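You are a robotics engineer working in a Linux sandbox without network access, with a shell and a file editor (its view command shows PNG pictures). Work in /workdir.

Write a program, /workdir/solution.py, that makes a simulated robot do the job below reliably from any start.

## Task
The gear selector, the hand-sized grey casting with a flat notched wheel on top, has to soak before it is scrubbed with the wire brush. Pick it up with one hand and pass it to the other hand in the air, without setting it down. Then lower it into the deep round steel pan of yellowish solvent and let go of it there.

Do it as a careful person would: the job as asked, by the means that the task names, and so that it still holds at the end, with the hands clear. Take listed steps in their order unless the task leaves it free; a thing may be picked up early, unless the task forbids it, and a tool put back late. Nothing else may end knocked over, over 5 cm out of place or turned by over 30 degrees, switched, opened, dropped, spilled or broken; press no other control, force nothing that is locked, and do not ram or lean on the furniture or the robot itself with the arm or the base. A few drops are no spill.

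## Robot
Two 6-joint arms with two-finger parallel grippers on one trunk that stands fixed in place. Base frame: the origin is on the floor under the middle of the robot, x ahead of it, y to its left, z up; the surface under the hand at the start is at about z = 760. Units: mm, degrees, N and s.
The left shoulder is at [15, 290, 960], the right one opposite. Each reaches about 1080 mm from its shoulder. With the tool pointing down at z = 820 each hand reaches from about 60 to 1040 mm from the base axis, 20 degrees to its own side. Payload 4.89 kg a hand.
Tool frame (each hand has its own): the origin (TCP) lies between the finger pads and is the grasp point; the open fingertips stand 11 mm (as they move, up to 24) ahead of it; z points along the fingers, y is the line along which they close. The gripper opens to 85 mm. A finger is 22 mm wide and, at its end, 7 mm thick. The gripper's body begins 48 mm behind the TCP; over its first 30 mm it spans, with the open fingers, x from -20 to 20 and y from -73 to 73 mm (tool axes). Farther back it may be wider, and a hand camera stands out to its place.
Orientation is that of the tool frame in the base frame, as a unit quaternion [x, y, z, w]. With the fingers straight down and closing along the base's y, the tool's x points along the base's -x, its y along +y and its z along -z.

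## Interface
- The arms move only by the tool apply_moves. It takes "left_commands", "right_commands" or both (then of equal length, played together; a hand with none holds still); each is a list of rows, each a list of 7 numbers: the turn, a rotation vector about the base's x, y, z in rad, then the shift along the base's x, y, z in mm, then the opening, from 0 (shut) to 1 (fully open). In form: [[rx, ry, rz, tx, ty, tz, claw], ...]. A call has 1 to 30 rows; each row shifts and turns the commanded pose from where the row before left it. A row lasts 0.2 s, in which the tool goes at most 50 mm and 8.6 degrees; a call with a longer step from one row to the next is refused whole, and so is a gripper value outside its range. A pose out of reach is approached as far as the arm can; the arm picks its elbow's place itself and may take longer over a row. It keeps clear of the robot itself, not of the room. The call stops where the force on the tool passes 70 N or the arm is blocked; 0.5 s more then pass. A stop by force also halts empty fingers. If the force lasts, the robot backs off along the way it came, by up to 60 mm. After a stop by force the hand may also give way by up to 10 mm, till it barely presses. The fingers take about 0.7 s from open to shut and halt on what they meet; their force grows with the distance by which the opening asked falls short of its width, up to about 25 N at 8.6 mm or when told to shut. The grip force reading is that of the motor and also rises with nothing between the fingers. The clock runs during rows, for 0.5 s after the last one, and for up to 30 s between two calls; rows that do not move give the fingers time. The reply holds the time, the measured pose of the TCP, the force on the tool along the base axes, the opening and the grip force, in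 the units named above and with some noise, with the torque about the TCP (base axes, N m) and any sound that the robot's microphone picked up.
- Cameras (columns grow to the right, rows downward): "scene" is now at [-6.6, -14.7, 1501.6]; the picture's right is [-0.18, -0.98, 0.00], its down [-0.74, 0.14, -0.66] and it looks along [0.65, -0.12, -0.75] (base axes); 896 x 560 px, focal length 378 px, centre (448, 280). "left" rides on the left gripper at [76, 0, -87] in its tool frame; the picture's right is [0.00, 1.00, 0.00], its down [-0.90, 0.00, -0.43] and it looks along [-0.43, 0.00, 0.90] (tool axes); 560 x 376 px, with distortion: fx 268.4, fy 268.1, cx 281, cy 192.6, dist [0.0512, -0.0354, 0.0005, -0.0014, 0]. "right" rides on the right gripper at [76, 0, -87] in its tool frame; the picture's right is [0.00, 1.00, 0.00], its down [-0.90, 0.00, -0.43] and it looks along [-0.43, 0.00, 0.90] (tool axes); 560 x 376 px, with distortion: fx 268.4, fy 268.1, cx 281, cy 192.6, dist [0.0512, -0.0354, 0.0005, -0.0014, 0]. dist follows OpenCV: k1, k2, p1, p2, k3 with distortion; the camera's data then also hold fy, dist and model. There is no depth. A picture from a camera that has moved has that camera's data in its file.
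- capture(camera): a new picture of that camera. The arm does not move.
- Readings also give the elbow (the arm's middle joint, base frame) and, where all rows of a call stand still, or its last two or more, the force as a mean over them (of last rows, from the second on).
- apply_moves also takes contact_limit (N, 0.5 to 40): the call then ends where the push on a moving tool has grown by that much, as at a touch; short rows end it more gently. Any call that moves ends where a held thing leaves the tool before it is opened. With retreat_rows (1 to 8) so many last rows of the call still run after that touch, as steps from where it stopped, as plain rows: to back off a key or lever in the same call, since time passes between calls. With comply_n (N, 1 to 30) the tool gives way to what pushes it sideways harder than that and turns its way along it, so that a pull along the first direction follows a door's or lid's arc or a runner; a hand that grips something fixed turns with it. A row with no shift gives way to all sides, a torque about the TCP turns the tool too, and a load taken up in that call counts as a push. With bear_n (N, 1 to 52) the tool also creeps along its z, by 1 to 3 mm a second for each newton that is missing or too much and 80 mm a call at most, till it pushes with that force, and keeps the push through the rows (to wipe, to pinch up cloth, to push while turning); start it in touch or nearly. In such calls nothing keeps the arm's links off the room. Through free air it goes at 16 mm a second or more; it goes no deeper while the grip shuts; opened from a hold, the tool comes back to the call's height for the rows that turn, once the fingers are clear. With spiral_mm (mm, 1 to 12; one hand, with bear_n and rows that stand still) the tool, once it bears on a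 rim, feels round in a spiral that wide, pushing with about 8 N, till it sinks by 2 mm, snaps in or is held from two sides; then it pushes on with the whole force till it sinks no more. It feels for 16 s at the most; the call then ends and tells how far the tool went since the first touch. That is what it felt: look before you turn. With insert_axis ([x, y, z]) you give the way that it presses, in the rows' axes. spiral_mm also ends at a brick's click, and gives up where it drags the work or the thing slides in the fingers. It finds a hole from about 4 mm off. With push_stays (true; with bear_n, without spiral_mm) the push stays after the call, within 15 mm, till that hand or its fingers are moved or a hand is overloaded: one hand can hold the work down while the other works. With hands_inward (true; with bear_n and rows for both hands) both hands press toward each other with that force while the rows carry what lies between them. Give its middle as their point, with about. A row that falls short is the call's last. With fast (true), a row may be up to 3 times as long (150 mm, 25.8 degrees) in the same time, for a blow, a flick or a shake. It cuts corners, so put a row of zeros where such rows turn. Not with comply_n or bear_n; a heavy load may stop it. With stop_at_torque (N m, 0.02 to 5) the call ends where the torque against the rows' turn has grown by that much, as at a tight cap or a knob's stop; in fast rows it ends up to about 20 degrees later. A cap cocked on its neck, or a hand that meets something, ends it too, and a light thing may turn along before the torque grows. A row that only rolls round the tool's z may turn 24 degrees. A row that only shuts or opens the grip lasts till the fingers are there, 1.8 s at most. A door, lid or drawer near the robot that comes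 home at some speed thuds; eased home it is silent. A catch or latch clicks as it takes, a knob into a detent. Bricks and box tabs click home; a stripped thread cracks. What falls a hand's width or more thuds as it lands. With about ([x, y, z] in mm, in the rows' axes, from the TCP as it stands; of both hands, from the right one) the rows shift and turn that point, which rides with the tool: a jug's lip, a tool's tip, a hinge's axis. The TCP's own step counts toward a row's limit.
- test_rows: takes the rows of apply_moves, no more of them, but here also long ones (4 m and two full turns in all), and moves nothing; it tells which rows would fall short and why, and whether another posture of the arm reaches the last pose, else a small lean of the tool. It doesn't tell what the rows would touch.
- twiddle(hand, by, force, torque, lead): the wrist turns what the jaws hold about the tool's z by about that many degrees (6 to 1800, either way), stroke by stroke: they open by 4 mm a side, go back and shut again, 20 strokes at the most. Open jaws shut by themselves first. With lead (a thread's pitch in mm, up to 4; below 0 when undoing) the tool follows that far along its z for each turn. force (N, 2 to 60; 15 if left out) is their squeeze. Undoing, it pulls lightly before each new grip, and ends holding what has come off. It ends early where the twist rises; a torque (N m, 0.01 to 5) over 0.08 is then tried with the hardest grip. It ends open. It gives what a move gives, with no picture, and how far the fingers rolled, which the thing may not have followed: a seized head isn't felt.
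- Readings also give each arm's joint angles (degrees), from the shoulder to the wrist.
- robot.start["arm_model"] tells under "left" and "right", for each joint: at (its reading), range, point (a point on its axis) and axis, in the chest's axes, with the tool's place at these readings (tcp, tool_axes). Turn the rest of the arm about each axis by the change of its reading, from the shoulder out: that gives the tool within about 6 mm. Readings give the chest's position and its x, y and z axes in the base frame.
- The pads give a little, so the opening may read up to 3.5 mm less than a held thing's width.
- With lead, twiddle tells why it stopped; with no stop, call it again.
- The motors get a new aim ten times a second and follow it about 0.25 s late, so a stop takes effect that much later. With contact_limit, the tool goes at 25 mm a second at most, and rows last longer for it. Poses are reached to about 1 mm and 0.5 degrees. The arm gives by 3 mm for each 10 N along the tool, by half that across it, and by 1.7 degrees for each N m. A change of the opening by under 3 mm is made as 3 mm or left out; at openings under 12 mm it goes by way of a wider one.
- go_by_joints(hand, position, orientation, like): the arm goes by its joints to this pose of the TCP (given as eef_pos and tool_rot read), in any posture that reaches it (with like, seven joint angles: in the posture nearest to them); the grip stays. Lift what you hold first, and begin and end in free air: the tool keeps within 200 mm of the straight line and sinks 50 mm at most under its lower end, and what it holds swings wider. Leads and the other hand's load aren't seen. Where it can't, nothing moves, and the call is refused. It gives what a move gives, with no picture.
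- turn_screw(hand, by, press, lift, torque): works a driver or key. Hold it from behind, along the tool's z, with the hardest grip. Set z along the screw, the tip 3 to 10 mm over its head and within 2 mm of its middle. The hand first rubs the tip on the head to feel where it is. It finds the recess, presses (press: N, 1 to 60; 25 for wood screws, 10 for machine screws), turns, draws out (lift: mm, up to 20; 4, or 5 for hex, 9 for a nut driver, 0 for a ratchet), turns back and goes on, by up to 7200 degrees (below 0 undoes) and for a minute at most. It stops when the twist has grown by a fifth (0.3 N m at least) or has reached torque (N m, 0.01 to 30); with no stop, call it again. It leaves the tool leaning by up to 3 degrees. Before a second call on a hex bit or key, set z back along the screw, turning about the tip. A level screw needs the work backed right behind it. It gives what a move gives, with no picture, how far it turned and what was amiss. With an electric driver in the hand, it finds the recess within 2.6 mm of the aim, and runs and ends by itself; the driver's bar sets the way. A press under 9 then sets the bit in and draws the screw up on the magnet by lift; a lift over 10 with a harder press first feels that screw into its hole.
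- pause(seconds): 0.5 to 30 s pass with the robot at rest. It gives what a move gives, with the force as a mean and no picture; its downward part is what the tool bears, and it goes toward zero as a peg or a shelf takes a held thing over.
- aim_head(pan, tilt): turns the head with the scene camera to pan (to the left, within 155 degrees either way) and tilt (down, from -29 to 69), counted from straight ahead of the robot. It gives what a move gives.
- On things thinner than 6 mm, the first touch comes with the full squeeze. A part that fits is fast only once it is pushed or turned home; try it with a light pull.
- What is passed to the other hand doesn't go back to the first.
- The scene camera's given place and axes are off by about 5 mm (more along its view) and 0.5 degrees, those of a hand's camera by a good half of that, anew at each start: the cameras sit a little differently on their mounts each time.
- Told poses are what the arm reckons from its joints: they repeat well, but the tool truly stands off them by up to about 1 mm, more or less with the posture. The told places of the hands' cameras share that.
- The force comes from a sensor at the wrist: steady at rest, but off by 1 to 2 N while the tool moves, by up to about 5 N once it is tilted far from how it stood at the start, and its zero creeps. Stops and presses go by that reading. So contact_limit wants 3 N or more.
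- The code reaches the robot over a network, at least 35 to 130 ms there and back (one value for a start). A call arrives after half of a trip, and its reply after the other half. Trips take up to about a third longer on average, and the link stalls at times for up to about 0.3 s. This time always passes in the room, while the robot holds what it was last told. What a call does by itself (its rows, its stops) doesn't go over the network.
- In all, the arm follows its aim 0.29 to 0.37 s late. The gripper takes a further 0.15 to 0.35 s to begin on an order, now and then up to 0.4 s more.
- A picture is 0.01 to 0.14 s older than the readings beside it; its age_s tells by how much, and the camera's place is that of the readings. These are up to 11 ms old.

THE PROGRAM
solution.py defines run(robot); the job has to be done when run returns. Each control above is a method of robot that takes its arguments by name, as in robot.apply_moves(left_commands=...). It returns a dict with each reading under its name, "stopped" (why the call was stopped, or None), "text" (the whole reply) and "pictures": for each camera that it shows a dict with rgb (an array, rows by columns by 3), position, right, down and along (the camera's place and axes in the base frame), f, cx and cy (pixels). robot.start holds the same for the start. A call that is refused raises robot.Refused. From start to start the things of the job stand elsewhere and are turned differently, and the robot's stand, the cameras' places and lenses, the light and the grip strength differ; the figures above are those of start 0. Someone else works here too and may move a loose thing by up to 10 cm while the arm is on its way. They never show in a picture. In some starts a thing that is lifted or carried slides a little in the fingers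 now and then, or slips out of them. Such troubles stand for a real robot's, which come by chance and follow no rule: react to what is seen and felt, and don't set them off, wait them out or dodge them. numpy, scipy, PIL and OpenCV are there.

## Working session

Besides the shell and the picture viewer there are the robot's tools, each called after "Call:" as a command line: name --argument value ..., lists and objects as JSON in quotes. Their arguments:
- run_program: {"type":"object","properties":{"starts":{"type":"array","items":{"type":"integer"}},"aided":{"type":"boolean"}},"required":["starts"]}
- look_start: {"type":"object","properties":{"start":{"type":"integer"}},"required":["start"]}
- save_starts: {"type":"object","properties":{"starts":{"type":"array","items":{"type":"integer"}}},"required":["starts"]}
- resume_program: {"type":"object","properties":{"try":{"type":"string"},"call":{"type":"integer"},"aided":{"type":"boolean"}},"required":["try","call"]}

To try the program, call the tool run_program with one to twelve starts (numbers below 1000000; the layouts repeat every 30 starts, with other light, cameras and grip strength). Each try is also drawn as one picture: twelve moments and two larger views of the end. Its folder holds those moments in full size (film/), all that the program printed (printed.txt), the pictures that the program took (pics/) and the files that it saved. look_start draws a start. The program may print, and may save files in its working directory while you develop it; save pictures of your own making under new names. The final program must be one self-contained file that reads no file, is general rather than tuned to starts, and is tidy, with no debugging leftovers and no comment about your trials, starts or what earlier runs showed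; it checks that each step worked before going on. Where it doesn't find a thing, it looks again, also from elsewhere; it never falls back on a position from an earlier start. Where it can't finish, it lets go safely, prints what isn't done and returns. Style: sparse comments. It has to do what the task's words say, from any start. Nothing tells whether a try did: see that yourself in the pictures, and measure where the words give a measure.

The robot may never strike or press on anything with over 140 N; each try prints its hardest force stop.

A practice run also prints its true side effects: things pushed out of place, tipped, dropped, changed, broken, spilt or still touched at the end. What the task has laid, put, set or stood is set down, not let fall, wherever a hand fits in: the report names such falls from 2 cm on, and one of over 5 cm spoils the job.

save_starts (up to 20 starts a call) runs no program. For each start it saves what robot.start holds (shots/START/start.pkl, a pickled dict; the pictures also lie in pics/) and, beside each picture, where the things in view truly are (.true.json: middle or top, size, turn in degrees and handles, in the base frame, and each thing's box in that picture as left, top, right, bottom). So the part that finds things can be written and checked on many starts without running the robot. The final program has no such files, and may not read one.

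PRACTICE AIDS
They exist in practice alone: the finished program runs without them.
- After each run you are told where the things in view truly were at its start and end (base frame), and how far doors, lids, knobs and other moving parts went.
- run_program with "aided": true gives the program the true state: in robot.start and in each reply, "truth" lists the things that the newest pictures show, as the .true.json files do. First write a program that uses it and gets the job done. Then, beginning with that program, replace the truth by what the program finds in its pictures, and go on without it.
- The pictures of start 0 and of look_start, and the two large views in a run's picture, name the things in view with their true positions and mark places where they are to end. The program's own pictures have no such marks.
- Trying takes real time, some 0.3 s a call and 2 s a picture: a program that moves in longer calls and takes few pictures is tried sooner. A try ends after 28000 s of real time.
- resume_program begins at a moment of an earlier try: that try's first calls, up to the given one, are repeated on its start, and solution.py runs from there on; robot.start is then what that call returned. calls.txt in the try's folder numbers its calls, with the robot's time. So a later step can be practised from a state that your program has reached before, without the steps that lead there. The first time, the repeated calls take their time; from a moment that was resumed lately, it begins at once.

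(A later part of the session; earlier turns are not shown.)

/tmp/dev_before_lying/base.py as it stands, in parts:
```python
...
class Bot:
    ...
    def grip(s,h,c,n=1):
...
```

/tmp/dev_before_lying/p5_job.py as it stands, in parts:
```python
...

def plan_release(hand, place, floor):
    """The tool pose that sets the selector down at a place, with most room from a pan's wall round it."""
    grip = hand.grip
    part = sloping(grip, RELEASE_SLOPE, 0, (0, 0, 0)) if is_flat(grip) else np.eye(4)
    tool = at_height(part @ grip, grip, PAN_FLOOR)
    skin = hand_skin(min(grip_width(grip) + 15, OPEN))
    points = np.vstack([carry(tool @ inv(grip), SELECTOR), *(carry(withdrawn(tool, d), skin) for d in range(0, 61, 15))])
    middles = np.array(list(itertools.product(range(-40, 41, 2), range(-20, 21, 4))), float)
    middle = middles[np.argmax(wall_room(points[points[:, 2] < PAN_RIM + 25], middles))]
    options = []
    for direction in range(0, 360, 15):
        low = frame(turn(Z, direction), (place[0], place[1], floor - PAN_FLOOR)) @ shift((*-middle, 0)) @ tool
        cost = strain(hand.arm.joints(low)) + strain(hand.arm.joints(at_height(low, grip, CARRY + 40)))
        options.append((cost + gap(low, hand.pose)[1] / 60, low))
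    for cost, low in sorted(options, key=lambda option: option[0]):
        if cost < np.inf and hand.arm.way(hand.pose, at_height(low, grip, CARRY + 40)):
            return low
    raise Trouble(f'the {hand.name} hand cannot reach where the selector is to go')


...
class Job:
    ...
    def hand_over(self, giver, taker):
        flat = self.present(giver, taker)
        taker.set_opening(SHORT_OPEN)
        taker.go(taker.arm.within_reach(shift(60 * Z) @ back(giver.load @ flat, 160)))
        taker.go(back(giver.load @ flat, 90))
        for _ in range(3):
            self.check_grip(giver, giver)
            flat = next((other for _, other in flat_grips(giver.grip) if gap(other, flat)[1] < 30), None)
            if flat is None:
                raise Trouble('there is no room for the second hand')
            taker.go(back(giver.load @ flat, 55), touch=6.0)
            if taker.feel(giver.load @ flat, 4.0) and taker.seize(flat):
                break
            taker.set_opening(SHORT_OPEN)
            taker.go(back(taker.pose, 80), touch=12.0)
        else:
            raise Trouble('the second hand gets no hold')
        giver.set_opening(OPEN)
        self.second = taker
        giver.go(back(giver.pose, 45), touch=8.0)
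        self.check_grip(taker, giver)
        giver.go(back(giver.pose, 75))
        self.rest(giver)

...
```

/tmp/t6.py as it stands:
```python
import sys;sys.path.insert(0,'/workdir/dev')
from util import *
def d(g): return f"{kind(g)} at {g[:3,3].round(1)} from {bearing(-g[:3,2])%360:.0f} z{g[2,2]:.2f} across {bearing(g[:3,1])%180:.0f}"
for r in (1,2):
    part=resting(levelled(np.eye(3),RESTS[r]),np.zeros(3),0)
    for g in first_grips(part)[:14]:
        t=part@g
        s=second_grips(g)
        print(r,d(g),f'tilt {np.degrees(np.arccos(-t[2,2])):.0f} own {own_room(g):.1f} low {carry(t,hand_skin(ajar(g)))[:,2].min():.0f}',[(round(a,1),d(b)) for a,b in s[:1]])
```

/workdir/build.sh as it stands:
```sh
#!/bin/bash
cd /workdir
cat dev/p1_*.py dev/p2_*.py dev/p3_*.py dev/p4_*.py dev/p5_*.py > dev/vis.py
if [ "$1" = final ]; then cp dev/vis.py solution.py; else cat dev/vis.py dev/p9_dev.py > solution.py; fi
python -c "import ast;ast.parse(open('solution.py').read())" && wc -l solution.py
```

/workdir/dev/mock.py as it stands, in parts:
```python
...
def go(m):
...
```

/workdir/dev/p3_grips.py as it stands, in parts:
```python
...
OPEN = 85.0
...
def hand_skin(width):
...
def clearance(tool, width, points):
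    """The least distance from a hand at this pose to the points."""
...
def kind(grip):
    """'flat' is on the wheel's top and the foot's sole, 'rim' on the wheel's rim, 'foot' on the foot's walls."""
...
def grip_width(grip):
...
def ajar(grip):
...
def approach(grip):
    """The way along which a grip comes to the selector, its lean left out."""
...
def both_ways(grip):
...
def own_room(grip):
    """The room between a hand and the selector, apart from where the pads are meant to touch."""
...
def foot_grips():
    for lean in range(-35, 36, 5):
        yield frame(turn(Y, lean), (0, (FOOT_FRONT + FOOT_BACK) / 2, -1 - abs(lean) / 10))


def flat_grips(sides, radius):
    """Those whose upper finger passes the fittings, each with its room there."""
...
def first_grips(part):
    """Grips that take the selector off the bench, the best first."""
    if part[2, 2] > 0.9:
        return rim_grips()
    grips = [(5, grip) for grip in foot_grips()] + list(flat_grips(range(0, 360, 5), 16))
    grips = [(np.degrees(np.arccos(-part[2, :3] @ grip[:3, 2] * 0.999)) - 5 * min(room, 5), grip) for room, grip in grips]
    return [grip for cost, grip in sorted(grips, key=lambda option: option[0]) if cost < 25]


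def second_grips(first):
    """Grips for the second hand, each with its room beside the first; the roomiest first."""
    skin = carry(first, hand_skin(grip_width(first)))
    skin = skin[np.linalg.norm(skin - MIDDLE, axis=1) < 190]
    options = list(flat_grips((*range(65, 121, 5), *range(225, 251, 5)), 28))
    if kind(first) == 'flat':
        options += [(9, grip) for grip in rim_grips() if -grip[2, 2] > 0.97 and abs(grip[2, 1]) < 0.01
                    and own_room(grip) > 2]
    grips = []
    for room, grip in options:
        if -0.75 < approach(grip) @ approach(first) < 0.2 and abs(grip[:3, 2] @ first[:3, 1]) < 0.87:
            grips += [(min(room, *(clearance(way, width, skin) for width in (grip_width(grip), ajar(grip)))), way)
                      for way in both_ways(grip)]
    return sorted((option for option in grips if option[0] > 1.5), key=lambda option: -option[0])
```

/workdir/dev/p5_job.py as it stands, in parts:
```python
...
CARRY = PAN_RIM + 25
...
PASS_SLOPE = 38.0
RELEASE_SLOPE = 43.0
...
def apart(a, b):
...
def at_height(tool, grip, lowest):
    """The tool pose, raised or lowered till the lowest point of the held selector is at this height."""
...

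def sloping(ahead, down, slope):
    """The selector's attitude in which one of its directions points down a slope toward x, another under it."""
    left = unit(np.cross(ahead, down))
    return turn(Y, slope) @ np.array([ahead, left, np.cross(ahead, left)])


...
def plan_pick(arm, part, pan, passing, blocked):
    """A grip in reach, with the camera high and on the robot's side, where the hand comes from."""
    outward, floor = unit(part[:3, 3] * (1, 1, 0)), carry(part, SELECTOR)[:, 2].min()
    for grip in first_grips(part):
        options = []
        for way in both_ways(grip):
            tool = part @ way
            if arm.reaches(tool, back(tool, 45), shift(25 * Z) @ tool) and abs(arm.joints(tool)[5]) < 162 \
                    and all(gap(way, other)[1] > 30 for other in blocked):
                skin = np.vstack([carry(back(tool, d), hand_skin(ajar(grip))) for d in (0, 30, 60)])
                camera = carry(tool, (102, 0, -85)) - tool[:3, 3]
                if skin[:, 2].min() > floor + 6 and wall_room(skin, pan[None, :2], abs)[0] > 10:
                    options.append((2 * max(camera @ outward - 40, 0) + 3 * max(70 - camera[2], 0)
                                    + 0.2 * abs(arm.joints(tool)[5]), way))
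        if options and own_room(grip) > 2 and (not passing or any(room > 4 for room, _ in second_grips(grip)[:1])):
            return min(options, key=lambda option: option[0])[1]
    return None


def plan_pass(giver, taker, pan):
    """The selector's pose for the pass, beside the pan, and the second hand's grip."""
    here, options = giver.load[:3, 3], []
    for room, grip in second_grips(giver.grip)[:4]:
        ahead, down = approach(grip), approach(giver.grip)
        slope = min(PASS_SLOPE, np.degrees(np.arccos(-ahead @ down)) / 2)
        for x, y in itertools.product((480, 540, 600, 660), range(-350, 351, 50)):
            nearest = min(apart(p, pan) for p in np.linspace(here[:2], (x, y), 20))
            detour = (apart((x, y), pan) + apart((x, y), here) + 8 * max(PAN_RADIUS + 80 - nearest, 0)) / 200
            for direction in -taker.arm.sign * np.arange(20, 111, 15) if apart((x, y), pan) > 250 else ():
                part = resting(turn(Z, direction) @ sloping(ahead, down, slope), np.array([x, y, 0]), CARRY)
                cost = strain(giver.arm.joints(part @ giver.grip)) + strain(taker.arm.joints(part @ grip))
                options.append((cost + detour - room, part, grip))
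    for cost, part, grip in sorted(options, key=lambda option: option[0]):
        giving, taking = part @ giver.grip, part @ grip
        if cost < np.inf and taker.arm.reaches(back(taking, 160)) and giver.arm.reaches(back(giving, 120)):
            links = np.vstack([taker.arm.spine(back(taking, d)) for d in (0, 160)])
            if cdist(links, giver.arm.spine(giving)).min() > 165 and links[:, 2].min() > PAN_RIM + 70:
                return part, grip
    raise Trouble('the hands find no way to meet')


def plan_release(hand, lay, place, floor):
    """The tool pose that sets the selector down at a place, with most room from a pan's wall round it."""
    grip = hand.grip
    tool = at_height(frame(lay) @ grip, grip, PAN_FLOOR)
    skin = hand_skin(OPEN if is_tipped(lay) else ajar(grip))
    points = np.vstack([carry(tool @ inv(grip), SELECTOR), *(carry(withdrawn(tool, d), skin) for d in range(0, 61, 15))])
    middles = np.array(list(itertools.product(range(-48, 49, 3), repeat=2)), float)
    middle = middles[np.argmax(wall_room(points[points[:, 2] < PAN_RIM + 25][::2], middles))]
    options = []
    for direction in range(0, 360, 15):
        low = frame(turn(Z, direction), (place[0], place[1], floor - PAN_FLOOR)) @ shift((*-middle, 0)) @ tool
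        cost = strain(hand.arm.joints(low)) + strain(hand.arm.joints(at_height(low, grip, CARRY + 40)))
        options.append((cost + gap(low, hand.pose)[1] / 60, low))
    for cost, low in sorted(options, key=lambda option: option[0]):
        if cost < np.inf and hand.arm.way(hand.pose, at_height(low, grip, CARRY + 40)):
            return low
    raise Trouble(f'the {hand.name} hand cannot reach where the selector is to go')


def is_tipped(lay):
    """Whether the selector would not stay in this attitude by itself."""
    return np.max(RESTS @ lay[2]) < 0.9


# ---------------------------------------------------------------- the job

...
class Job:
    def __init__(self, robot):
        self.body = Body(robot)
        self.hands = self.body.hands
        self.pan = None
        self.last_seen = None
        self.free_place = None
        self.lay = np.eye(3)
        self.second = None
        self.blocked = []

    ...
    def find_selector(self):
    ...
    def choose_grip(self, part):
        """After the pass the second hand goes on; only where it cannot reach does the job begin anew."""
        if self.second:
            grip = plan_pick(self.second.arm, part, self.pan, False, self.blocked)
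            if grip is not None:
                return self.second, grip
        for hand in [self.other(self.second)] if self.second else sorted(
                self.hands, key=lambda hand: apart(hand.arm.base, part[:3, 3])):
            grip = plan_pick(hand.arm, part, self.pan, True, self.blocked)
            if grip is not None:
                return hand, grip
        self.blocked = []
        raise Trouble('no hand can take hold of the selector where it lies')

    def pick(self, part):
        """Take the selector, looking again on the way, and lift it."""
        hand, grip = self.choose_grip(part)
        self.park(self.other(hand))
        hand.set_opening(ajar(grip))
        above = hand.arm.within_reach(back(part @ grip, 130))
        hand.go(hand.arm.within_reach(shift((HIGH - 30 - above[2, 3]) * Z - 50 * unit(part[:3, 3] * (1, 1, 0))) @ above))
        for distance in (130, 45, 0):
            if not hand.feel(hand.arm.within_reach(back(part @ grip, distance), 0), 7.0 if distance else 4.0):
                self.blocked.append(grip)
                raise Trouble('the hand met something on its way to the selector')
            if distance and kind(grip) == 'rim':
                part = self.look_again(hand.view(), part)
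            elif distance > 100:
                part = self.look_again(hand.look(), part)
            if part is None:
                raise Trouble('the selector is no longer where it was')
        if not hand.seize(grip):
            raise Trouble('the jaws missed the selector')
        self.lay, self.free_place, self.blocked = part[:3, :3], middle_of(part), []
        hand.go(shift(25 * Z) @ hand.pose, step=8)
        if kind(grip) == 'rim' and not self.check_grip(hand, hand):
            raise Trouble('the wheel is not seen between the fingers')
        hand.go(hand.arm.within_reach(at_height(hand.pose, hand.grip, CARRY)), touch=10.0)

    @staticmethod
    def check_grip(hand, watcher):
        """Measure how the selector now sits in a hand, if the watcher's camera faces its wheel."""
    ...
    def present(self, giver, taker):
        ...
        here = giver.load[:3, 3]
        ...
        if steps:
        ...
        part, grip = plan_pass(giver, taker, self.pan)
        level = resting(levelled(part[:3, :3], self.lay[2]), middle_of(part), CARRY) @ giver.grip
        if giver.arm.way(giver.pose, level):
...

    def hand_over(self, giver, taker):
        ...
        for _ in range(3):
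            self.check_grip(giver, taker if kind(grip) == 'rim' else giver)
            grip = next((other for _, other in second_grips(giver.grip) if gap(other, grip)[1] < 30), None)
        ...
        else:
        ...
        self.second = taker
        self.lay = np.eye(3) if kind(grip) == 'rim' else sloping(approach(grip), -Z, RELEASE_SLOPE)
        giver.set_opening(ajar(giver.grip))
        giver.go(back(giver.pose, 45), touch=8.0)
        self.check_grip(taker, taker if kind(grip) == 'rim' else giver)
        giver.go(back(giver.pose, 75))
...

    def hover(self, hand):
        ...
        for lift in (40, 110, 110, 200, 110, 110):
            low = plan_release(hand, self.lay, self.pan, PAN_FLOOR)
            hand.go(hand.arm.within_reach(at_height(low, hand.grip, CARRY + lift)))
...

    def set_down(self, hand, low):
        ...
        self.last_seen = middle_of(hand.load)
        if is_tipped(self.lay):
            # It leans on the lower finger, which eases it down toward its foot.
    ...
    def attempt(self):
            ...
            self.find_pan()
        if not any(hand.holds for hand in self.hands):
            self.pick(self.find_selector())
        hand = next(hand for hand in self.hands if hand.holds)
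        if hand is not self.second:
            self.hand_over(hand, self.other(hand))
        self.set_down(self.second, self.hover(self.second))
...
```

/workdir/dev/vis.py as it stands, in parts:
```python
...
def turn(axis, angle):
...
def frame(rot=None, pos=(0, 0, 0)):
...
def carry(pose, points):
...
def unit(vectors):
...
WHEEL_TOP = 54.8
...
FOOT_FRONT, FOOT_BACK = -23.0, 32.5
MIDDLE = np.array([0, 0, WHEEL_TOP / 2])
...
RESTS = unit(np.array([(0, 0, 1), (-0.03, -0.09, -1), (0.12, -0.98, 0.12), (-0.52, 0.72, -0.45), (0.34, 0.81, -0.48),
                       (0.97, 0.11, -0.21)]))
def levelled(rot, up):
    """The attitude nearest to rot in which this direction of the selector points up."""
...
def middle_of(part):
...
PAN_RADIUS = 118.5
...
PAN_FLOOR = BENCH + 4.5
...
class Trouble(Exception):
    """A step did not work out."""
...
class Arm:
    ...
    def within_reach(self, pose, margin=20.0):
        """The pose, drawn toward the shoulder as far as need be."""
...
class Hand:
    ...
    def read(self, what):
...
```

```bash
cd /workdir; python - <<'E'
s=open('dev/p3_grips.py').read()
s=s.replace("""    for lean in range(-35, 36, 5):
        yield frame(turn(Y, lean), (0, (FOOT_FRONT + FOOT_BACK) / 2, -1 - abs(lean) / 10))
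""","""    for lean, offset in itertools.product(range(-35, 36, 5), (0, 6)):
        yield 5, frame(turn(Y, lean), (offset, (FOOT_FRONT + FOOT_BACK) / 2, -1 - abs(lean) / 10))
""")
s=s.replace("[(5, grip) for grip in foot_grips()] + list(flat_grips(range(0, 360, 5), 16))","[*foot_grips(), *flat_grips(range(0, 360, 5), 16)]")
s=s.replace("""    options = list(flat_grips((*range(65, 121, 5), *range(225, 251, 5)), 28))
""","""    options = [(room, grip) for room, grip in flat_grips((*range(65, 121, 5), *range(225, 251, 5)), 28)
               if abs(grip[:3, 2] @ first[:3, 1]) < 0.87]
""")
s=s.replace(" < 0.2 and abs(grip[:3, 2] @ first[:3, 1]) < 0.87:"," < 0.2:")
s=s.replace("if -grip[2, 2] > 0.97 and abs(grip[2, 1]) < 0.01\n                    and own_room(grip) > 2]","if -grip[2, 2] > 0.999 and own_room(grip) > 2]")
open('dev/p3_grips.py','w').write(s)
E
./build.sh; python /tmp/t6.py
```

```text
1146 solution.py
1 foot at [ 0.   4.8 -1. ] from 180 z1.00 across 90 tilt 5 own 4.0 low 43 [(1.7, 'flat at [-24.9 -15.7  27.4] from 230 z-0.00 across 0')]
1 foot at [ 6.   4.8 -1. ] from 180 z1.00 across 90 tilt 5 own 4.0 low 43 [(3.7, 'flat at [-23.4 -17.8  27.4] from 235 z-0.00 across 0')]
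1 foot at [ 0.   4.8 -1.5] from 180 z1.00 across 90 tilt 6 own 4.0 low 43 []
1 foot at [ 6.   4.8 -1.5] from 180 z1.00 across 90 tilt 6 own 4.0 low 43 [(3.4, 'flat at [-24.9 -15.7  27.4] from 230 z-0.00 across 0')]
1 foot at [ 0.   4.8 -1.5] from 0 z1.00 across 90 tilt 8 own 4.0 low 42 [(3.4, 'flat at [-24.9 -15.7  27.4] from 230 z-0.00 across 0')]
1 foot at [ 6.   4.8 -1.5] from 0 z1.00 across 90 tilt 8 own 4.0 low 42 [(5.8, 'flat at [-23.4 -17.8  27.4] from 235 z-0.00 across 0')]
1 foot at [ 0.   4.8 -2. ] from 180 z0.98 across 90 tilt 10 own 4.0 low 43 []
1 foot at [ 6.   4.8 -2. ] from 180 z0.98 across 90 tilt 10 own 4.0 low 42 [(3.1, 'flat at [-24.9 -15.7  27.4] from 230 z-0.00 across 0')]
1 foot at [ 0.   4.8 -2. ] from 0 z0.98 across 90 tilt 13 own 4.0 low 42 [(3.4, 'flat at [-24.9 -15.7  27.4] from 230 z-0.00 across 0')]
1 foot at [ 6.   4.8 -2. ] from 0 z0.98 across 90 tilt 13 own 4.0 low 42 [(6.2, 'flat at [-23.4 -17.8  27.4] from 235 z-0.00 across 0')]
1 foot at [ 0.   4.8 -2.5] from 180 z0.97 across 90 tilt 14 own 4.0 low 42 []
1 foot at [ 6.   4.8 -2.5] from 180 z0.97 across 90 tilt 14 own 4.0 low 42 []
1 foot at [ 0.   4.8 -2.5] from 0 z0.97 across 90 tilt 17 own 4.0 low 42 [(3.4, 'flat at [-24.9 -15.7  27.4] from 230 z-0.00 across 0')]
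1 foot at [ 6.   4.8 -2.5] from 0 z0.97 across 90 tilt 17 own 4.0 low 42 [(6.1, 'flat at [-23.4 -17.8  27.4] from 235 z-0.00 across 0')]
2 flat at [-11.6 -14.2  27.4] from 260 z-0.00 across 0 tilt 18 own 4.0 low 25 []
2 flat at [-12.8 -13.1  27.4] from 255 z-0.00 across 0 tilt 23 own 4.0 low 24 [(1.7, 'flat at [-6.2 28.7 27.4] from 120 z-0.00 across 0')]
2 flat at [-10.4 -15.2  27.4] from 265 z-0.00 across 0 tilt 14 own 2.6 low 27 []
2 flat at [-13.9 -12.   27.4] from 250 z-0.00 across 0 tilt 28 own 4.0 low 22 [(3.8, 'rim at [ 0.   0.  46.5] from 180 z-1.00 across 110')]
2 flat at [ -9.  -16.   27.4] from 270 z-0.00 across 0 tilt 10 own 1.0 low 29 []
2 flat at [-14.9 -10.7  27.4] from 245 z-0.00 across 0 tilt 33 own 4.0 low 20 [(6.8, 'rim at [ 0.   0.  46.5] from 180 z-1.00 across 110')]
2 flat at [-10.8 -12.6  27.4] from 245 z-0.00 across 0 tilt 33 own 3.7 low 23 [(3.5, 'rim at [ 0.   0.  46.5] from 180 z-1.00 across 110')]
2 flat at [-11.9 -11.6  27.4] from 240 z-0.00 across 0 tilt 38 own 4.0 low 22 [(6.4, 'rim at [ 0.   0.  46.5] from 180 z-1.00 across 110')]
2 flat at [ -9.7 -13.5  27.4] from 250 z-0.00 across 0 tilt 28 own 2.4 low 24 [(2.3, 'flat at [-3.7 29.2 27.4] from 115 z-0.00 across 0')]
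2 flat at [ -8.5 -14.3  27.4] from 255 z-0.00 across 0 tilt 23 own 1.0 low 25 [(2.3, 'flat at [-6.2 28.7 27.4] from 120 z-0.00 across 0')]
2 flat at [-12.9 -10.5  27.4] from 235 z-0.00 across 0 tilt 42 own 4.0 low 21 [(9, 'rim at [ 0.   0.  46.5] from 180 z-1.00 across 110')]
2 flat at [-15.8  -9.4  27.4] from 240 z-0.00 across 0 tilt 38 own 4.0 low 19 [(9, 'rim at [ 0.   0.  46.5] from 180 z-1.00 across 110')]
```

```bash
cd /workdir; python - <<'E'
s=open('dev/p3_grips.py').read()
s=s.replace("flat_grips(range(0, 360, 5), 16)","flat_grips(range(0, 360, 5), 22)")
s=s.replace("(0, 6)):","(0, 7)):")
i=s.index('def second_grips')
s=s[:i]+'''def second_grips(first):
    """Flat grips for the second hand, each with its room beside the first; the roomiest first."""
    skin = carry(first, hand_skin(grip_width(first)))
    skin = skin[np.linalg.norm(skin - MIDDLE, axis=1) < 190]
    grips = [(min(room, *(clearance(way, width, skin) for width in (WHEEL_TOP, ajar(grip)))), way)
             for room, grip in flat_grips((*range(65, 121, 5), *range(225, 251, 5)), 28)
             if abs(grip[:3, 2] @ first[:3, 1]) < 0.87 for way in both_ways(grip)]
    return sorted((option for option in grips if option[0] > 1.5), key=lambda option: -option[0])
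'''
open('dev/p3_grips.py','w').write(s)
s=open('dev/p5_job.py').read()
def rep(a,b,n=1):
    global s
    assert s.count(a)>=1,a
    s=s.replace(a,b)
rep('''def sloping(ahead, down, slope):
    """The selector's attitude in which one of its directions points down a slope toward x, another under it."""
    left = unit(np.cross(ahead, down))
    return turn(Y, slope) @ np.array([ahead, left, np.cross(ahead, left)])
''','''def sloping(flat, up, slope):
    """The selector's attitude in which the hand of a flat grip points down a slope toward x."""
    return turn(Y, slope) @ np.array([approach(flat), np.cross(up, approach(flat)), up])
''')
rep('''        if options and own_room(grip) > 2 and (not passing or any(room > 4 for room, _ in second_grips(grip)[:1])):
            return min(options, key=lambda option: option[0])[1]
''','''        if options and own_room(grip) > 2:
            if not passing or kind(grip) == 'flat' or any(room > 4 for room, _ in second_grips(grip)[:1]):
                return min(options, key=lambda option: option[0])[1]
''')
rep('''        ahead, down = approach(grip), approach(giver.grip)
        slope = min(PASS_SLOPE, np.degrees(np.arccos(-ahead @ down)) / 2)
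''','''        tilted = sloping(grip, -approach(giver.grip), PASS_SLOPE)
''')
rep("turn(Z, direction) @ sloping(ahead, down, slope)","turn(Z, direction) @ tilted")
rep('''def plan_release(hand, lay, place, floor):''','''def plan_release(hand, place, floor):''')
rep('''    tool = at_height(frame(lay) @ grip, grip, PAN_FLOOR)
    skin = hand_skin(OPEN if is_tipped(lay) else ajar(grip))
''','''    lay = sloping(grip, Z, RELEASE_SLOPE) if kind(grip) == 'flat' else levelled(np.eye(3), RESTS[int(kind(grip) == 'foot')])
    tool, skin = at_height(frame(lay) @ grip, grip, PAN_FLOOR), hand_skin(OPEN)
''')
i=s.index('def is_tipped');j=s.index('# ---------------------------------------------------------------- the job')
s=s[:i]+s[j:]
rep("        self.lay = np.eye(3)\n","")
rep("self.lay, self.free_place, self.blocked = part[:3, :3], middle_of(part), []","self.free_place, self.blocked = middle_of(part), []")
rep("levelled(part[:3, :3], self.lay[2])","levelled(part[:3, :3], -approach(giver.grip))")
rep("self.check_grip(giver, taker if kind(grip) == 'rim' else giver)","self.check_grip(giver, giver)")
rep("self.check_grip(taker, taker if kind(grip) == 'rim' else giver)","self.check_grip(taker, giver)")
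rep("        self.lay = np.eye(3) if kind(grip) == 'rim' else sloping(approach(grip), -Z, RELEASE_SLOPE)\n","")
rep("plan_release(hand, self.lay, ","plan_release(hand, ")
rep("if is_tipped(self.lay):","if kind(grip) == 'flat':")
rep('''        if not any(hand.holds for hand in self.hands):
            self.pick(self.find_selector())
        hand = next(hand for hand in self.hands if hand.holds)
        if hand is not self.second:
''','''        hand = next((hand for hand in self.hands if hand.holds), None) or self.pick(self.find_selector())
        if hand is not self.second:
            if kind(hand.grip) == 'flat':
                raise Trouble('the selector lay on its side and has to be stood up for the pass')
''')
rep('''        hand.go(hand.arm.within_reach(at_height(hand.pose, hand.grip, CARRY)), touch=10.0)

''','''        hand.go(hand.arm.within_reach(at_height(hand.pose, hand.grip, CARRY)), touch=10.0)
        return hand

''')
rep('''        self.free_place, self.blocked = middle_of(part), []
''','''        self.free_place, self.blocked = self.free_place if apart(part[:3, 3], self.pan) < PAN_RADIUS else middle_of(part), []
''') if 0 else None
open('dev/p5_job.py','w').write(s)
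E
./build.sh; export OMP_NUM_THREADS=1 OPENBLAS_NUM_THREADS=1; (timeout 500 python dev/mock.py rL 2 > /tmp/m1.txt 2>&1 &  timeout 500 python dev/mock.py lL 1 > /tmp/m2.txt 2>&1; wait); cat /tmp/m1.txt /tmp/m2.txt | sed 's/no hand can take hold of the selector where it lies/NOGRIP/g; s/the selector lay on its side and has to be stood up for the pass/STAND/g' | cut -c1-230
```

```text
1133 solution.py
0 [821. 151.] pan [ 567. -186.] clock 163 cpu 1 end 9 arms 207 hands 7.1 low 33 wall 16 (1, array([519.,  -5.])) l:rim5 r:flat52 r:foot5 []
1 [1028.  117.] pan [ 521. -379.] clock 170 cpu 3 end 9 arms 169 hands 6.5 low 33 wall 48 (1, array([432., -72.])) l:rim35 r:flat52 r:foot5 []
2 [977.  55.] pan [ 485. -116.] clock 171 cpu 1 end 9 arms 252 hands 13.1 low 32 wall 48 (1, array([452.,  82.])) l:rim20 r:flat52 r:foot5 []
3 [777. 279.] pan [ 568. -214.] clock 156 cpu 1 end 9 arms 237 hands 7.1 low 33 wall 48 (1, array([630.,  26.])) l:rim5 r:flat52 r:foot5 []
4 [820. 144.] pan [ 521. -129.] clock 168 cpu 1 end 41 arms 252 hands 7.1 low 32 wall 19 (3, array([419.,  32.])) l:rim5 r:flat52 r:flat27 []
5 [808.  79.] pan [539. -69.] clock 175 cpu 1 end 39 arms 252 hands 7.1 low 33 wall 9 (2, array([546., -94.])) l:rim5 r:flat52 r:flat14 []
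6 [817.  94.] pan [501.  12.] clock 159 cpu 1 end 39 arms 226 hands 7.1 low 33 wall 9 (2, array([494.,  39.])) l:rim5 r:flat52 r:flat14 []
7 [1023.  195.] pan [567.  90.] clock 159 cpu 1 end 9 arms 221 hands 13.1 low 32 wall 17 (1, array([549.,  66.])) l:rim20 r:flat52 r:foot5 []
8 [905. 107.] pan [ 453. -131.] clock 166 cpu 1 end 25 arms 246 hands 9.0 low 33 wall 12 (5, array([ 448., -122.])) l:rim0 r:flat52 r:foot43 []
9 [740.  97.] pan [480. -30.] clock 182 cpu 1 end 41 arms 247 hands 7.1 low 33 wall 19 (3, array([473., -26.])) l:rim5 r:flat52 r:flat27 []
10 [849. 214.] pan [ 607. -287.] clock 170 cpu 1 end 9 arms 252 hands 7.1 low 33 wall 48 (1, array([519.,  14.])) l:rim5 r:flat52 r:foot5 []
11 [780. 131.] pan [499. -22.] clock 170 cpu 1 end 9 arms 252 hands 7.1 low 33 wall 35 (1, array([502., -26.])) l:rim5 r:flat52 r:foot5 []
12 [834.  97.] pan [ 626. -295.] clock 156 cpu 1 end 9 arms 252 hands 7.1 low 33 wall 38 (1, array([ 634., -291.])) l:rim5 r:flat52 r:foot5 []
13 [949. 119.] pan [ 544. -353.] clock 154 cpu 1 end 9 arms 231 hands 5.1 low 32 wall 48 (1, array([493., -77.])) l:rim10 r:flat52 r:foot5 []
14 [871.  93.] pan [ 607. -207.] clock 168 cpu 1 end 9 arms 236 hands 7.1 low 33 wall 48 (1, array([441., -37.])) l:rim5 r:flat52 r:foot5 []
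15 [976.  52.] pan [ 453. -290.] clock 125 cpu 12 end 18 arms 270 hands 9.9 low 32 wall 72 (4, array([ 437., -281.])) l:rim20 r:flat52 ['NOGRIP', 'NOGRIP', 'NOGRIP']
16 [876.  88.] pan [ 609. -188.] clock 172 cpu 1 end 38 arms 252 hands 7.1 low 33 wall 15 (5, array([ 586., -175.])) l:rim5 r:flat52 r:flat50 []
17 [885. 103.] pan [543. -45.] clock 140 cpu 14 end 12 arms 252 hands 7.1 low 33 wall 68 (3, array([531., -47.])) l:rim5 r:flat52 ['NOGRIP', 'NOGRIP', 'NOGRIP']
18 [980. 106.] pan [576. -24.] clock 175 cpu 2 end 40 arms 267 hands 6.1 low 32 wall 9 (2, array([552., -21.])) l:rim20 r:flat52 r:flat18 []
19 [822.  78.] pan [ 520. -342.] clock 153 cpu 1 end 9 arms 252 hands 7.1 low 33 wall 26 (1, array([ 503., -341.])) l:rim5 r:flat52 r:foot5 []
20 [874. 192.] pan [ 535. -254.] clock 171 cpu 1 end 41 arms 207 hands 7.1 low 32 wall 16 (4, array([469.,  33.])) l:rim5 r:flat52 r:flat29 []
21 [927. 117.] pan [576. -13.] clock 165 cpu 1 end 40 arms 238 hands 9.6 low 30 wall 9 (2, array([550.,   1.])) l:rim7 r:flat52 r:flat18 []
22 [1051.  196.] pan [ 600. -221.] clock 170 cpu 2 end 40 arms 214 hands 19.9 low 34 wall 9 (2, array([ 575., -224.])) l:rim45 r:flat52 r:flat18 []
23 [891. 107.] pan [ 635. -372.] clock 167 cpu 1 end 40 arms 252 hands 7.1 low 33 wall 9 (2, array([ 630., -379.])) l:rim5 r:flat52 r:flat18 []
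24 [833.  89.] pan [ 477. -212.] clock 164 cpu 1 end 41 arms 237 hands 7.1 low 32 wall 16 (4, array([496.,  -6.])) l:rim5 r:flat52 r:flat29 []
25 [1032.  101.] pan [ 533. -363.] clock 182 cpu 3 end 41 arms 169 hands 6.5 low 32 wall 16 (4, array([583., -71.])) l:rim35 r:flat52 r:flat29 []
26 [885. 142.] pan [ 540. -248.] clock 167 cpu 1 end 25 arms 252 hands 7.1 low 33 wall 15 (5, array([ 511., -243.])) l:rim5 r:flat52 r:foot43 []
27 [963. 209.] pan [615.  87.] clock 161 cpu 1 end 40 arms 182 hands 6.9 low 33 wall 9 (2, array([631.,  69.])) l:rim5 r:flat52 r:flat18 []
28 [872.  90.] pan [ 536. -251.] clock 168 cpu 1 end 40 arms 236 hands 7.1 low 28 wall 9 (2, array([649., -16.])) l:rim5 r:flat52 r:flat18 []
29 [935. 159.] pan [628.  39.] clock 155 cpu 1 end 40 arms 226 hands 6.9 low 33 wall 9 (2, array([634.,  49.])) l:rim5 r:flat52 r:flat18 []
0 [821. 151.] pan [ 567. -186.] clock 234 cpu 2 end 31 arms 251 hands 7.1 low 5 wall 6 (4, array([578., 237.])) l:rim5 l:flat29 l:rim5 r:flat52 ['STAND']
1 [1028.  117.] pan [ 521. -379.] clock 190 cpu 3 end 31 arms 290 hands 4.8 low 33 wall 6 (5, array([812.,  49.])) l:rim35 l:foot48 r:flat52 []
2 [977.  55.] pan [ 485. -116.] clock 181 cpu 1 end 31 arms 235 hands 4.1 low 32 wall 6 (1, array([793., -27.])) l:rim20 r:foot5 l:flat52 []
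3 [777. 279.] pan [ 568. -214.] clock 168 cpu 1 end 31 arms 258 hands 4.1 low 33 wall 6 (1, array([674., 281.])) l:rim5 l:foot5 r:flat52 []
4 [820. 144.] pan [ 521. -129.] clock 224 cpu 2 end 31 arms 252 hands 7.1 low 5 wall 6 (4, array([622., 251.])) l:rim5 l:flat29 l:rim5 r:flat52 ['STAND']
5 [808.  79.] pan [539. -69.] clock 312 cpu 2 end 527 arms 453 hands 999.0 low 0 wall 97 (2, array([850., 156.])) l:rim5 l:flat14 l:flat18 l:flat18 l:flat18 ['STAND', 'STAND', 'STAND']
6 [817.  94.] pan [501.  12.] clock 153 cpu 6 end 263 arms 398 hands 999.0 low 33 wall 91 (5, array([604., 254.])) l:rim5 ['the left arm has no way to [480. 272. 920.]', 'the left arm has no way to [480. 272. 920.]', 'the left arm
7 [1023.  195.] pan [567.  90.] clock 191 cpu 2 end 455 arms 439 hands 999.0 low 1 wall 154 (2, array([927., 199.])) l:rim20 l:flat18 l:flat18 ['STAND', 'STAND', 'NOGRIP']
8 [905. 107.] pan [ 453. -131.] clock 91 cpu 2 end 587 arms 449 hands 999.0 low 33 wall 324 (4, array([952., 179.])) l:rim0 ['NOGRIP', 'NOGRIP', 'NOGRIP']
9 [740.  97.] pan [480. -30.] clock 287 cpu 5 end 128 arms 402 hands 999.0 low 1 wall 0 (2, array([677.,  29.])) l:rim5 l:flat18 l:flat18 r:flat18 ['STAND', 'STAND', 'STAND']
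10 [849. 214.] pan [ 607. -287.] clock 177 cpu 2 end 31 arms 258 hands 4.8 low 33 wall 6 (5, array([681., 129.])) l:rim5 l:foot48 r:flat52 []
11 [780. 131.] pan [499. -22.] clock 166 cpu 1 end 31 arms 258 hands 4.1 low 33 wall 6 (1, array([696., 120.])) l:rim5 l:foot5 r:flat52 []
12 [834.  97.] pan [ 626. -295.] clock 174 cpu 1 end 31 arms 258 hands 4.1 low 33 wall 6 (1, array([872., -24.])) l:rim5 r:foot5 l:flat52 []
13 [949. 119.] pan [ 544. -353.] clock 158 cpu 1 end 31 arms 258 hands 4.1 low 32 wall 6 (1, array([737., 119.])) l:rim10 l:foot5 r:flat52 []
14 [871.  93.] pan [ 607. -207.] clock 219 cpu 1 end 31 arms 252 hands 7.1 low 6 wall 6 (3, array([851., 102.])) l:rim5 l:flat27 l:rim5 r:flat52 ['STAND']
15 [976.  52.] pan [ 453. -290.] clock 243 cpu 2 end 43 arms 152 hands 7.8 low 6 wall 11 (3, array([ 573., -125.])) l:rim20 r:flat37 r:rim5 l:flat52 ['STAND']
16 [876.  88.] pan [ 609. -188.] clock 89 cpu 8 end 453 arms 439 hands 999.0 low 33 wall 188 (1, array([989.,  59.])) l:rim5 ['NOGRIP', 'NOGRIP', 'NOGRIP']
17 [885. 103.] pan [543. -45.] clock 88 cpu 2 end 350 arms 453 hands 999.0 low 33 wall 174 (4, array([867.,  88.])) l:rim5 ['NOGRIP', 'NOGRIP', 'NOGRIP']
18 [980. 106.] pan [576. -24.] clock 185 cpu 2 end 31 arms 290 hands 4.8 low 32 wall 6 (5, array([754., 231.])) l:rim20 l:foot48 r:flat52 []
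19 [822.  78.] pan [ 520. -342.] clock 254 cpu 2 end 31 arms 188 hands 7.1 low 7 wall 6 (5, array([769., -31.])) l:rim5 r:flat50 r:rim5 l:flat52 ['STAND']
20 [874. 192.] pan [ 535. -254.] clock 225 cpu 2 end 31 arms 252 hands 7.1 low 5 wall 6 (4, array([718., 166.])) l:rim5 l:flat29 l:rim5 r:flat52 ['STAND']
21 [927. 117.] pan [576. -13.] clock 466 cpu 3 end 41 arms 180 hands 9.4 low 1 wall 16 (2, array([810.,  68.])) l:rim7 l:flat18 l:flat18 l:flat18 l:flat18 l:flat33 l:rim30 r:flat52 ['STAND', 'STAND', 'STAND']
22 [1051.  196.] pan [ 600. -221.] clock 243 cpu 2 end 31 arms 193 hands 7.1 low 5 wall 6 (4, array([510., 255.])) l:rim45 l:flat29 l:rim5 r:flat52 ['STAND']
23 [891. 107.] pan [ 635. -372.] clock 237 cpu 2 end 31 arms 260 hands 13.5 low 6 wall 6 (3, array([892., 115.])) l:rim5 l:flat44 l:rim10 r:flat52 ['STAND']
24 [833.  89.] pan [ 477. -212.] clock 234 cpu 2 end 31 arms 207 hands 7.1 low 5 wall 6 (4, array([700.,  72.])) l:rim5 l:flat29 l:rim5 r:flat52 ['STAND']
25 [1032.  101.] pan [ 533. -363.] clock 250 cpu 3 end 31 arms 207 hands 7.1 low 5 wall 6 (4, array([753., 134.])) l:rim35 l:flat29 l:rim5 r:flat52 ['STAND']
26 [885. 142.] pan [ 540. -248.] clock 164 cpu 1 end 31 arms 258 hands 4.1 low 33 wall 6 (1, array([842., 178.])) l:rim5 l:foot5 r:flat52 []
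27 [963. 209.] pan [615.  87.] clock 166 cpu 2 end 31 arms 193 hands 4.1 low 33 wall 6 (1, array([590., 380.])) l:rim5 l:foot5 r:flat52 []
28 [872.  90.] pan [ 536. -251.] clock 602 cpu 3 end 469 arms 216 hands 999.0 low 1 wall 117 (2, array([559., 124.])) l:rim5 l:flat18 l:flat18 l:flat18 l:flat18 l:flat18 l:flat18 l:flat18 l:flat18 l:flat18 ['STAND', 'STAND', 'STAN
29 [935. 159.] pan [628.  39.] clock 600 cpu 3 end 321 arms 427 hands 999.0 low 1 wall 18 (2, array([688., 279.])) l:rim5 l:flat18 l:flat18 l:flat18 l:flat18 l:flat18 l:flat18 l:flat18 l:flat18 l:flat18 ['STAND', 'STAND', 'STAND']
```

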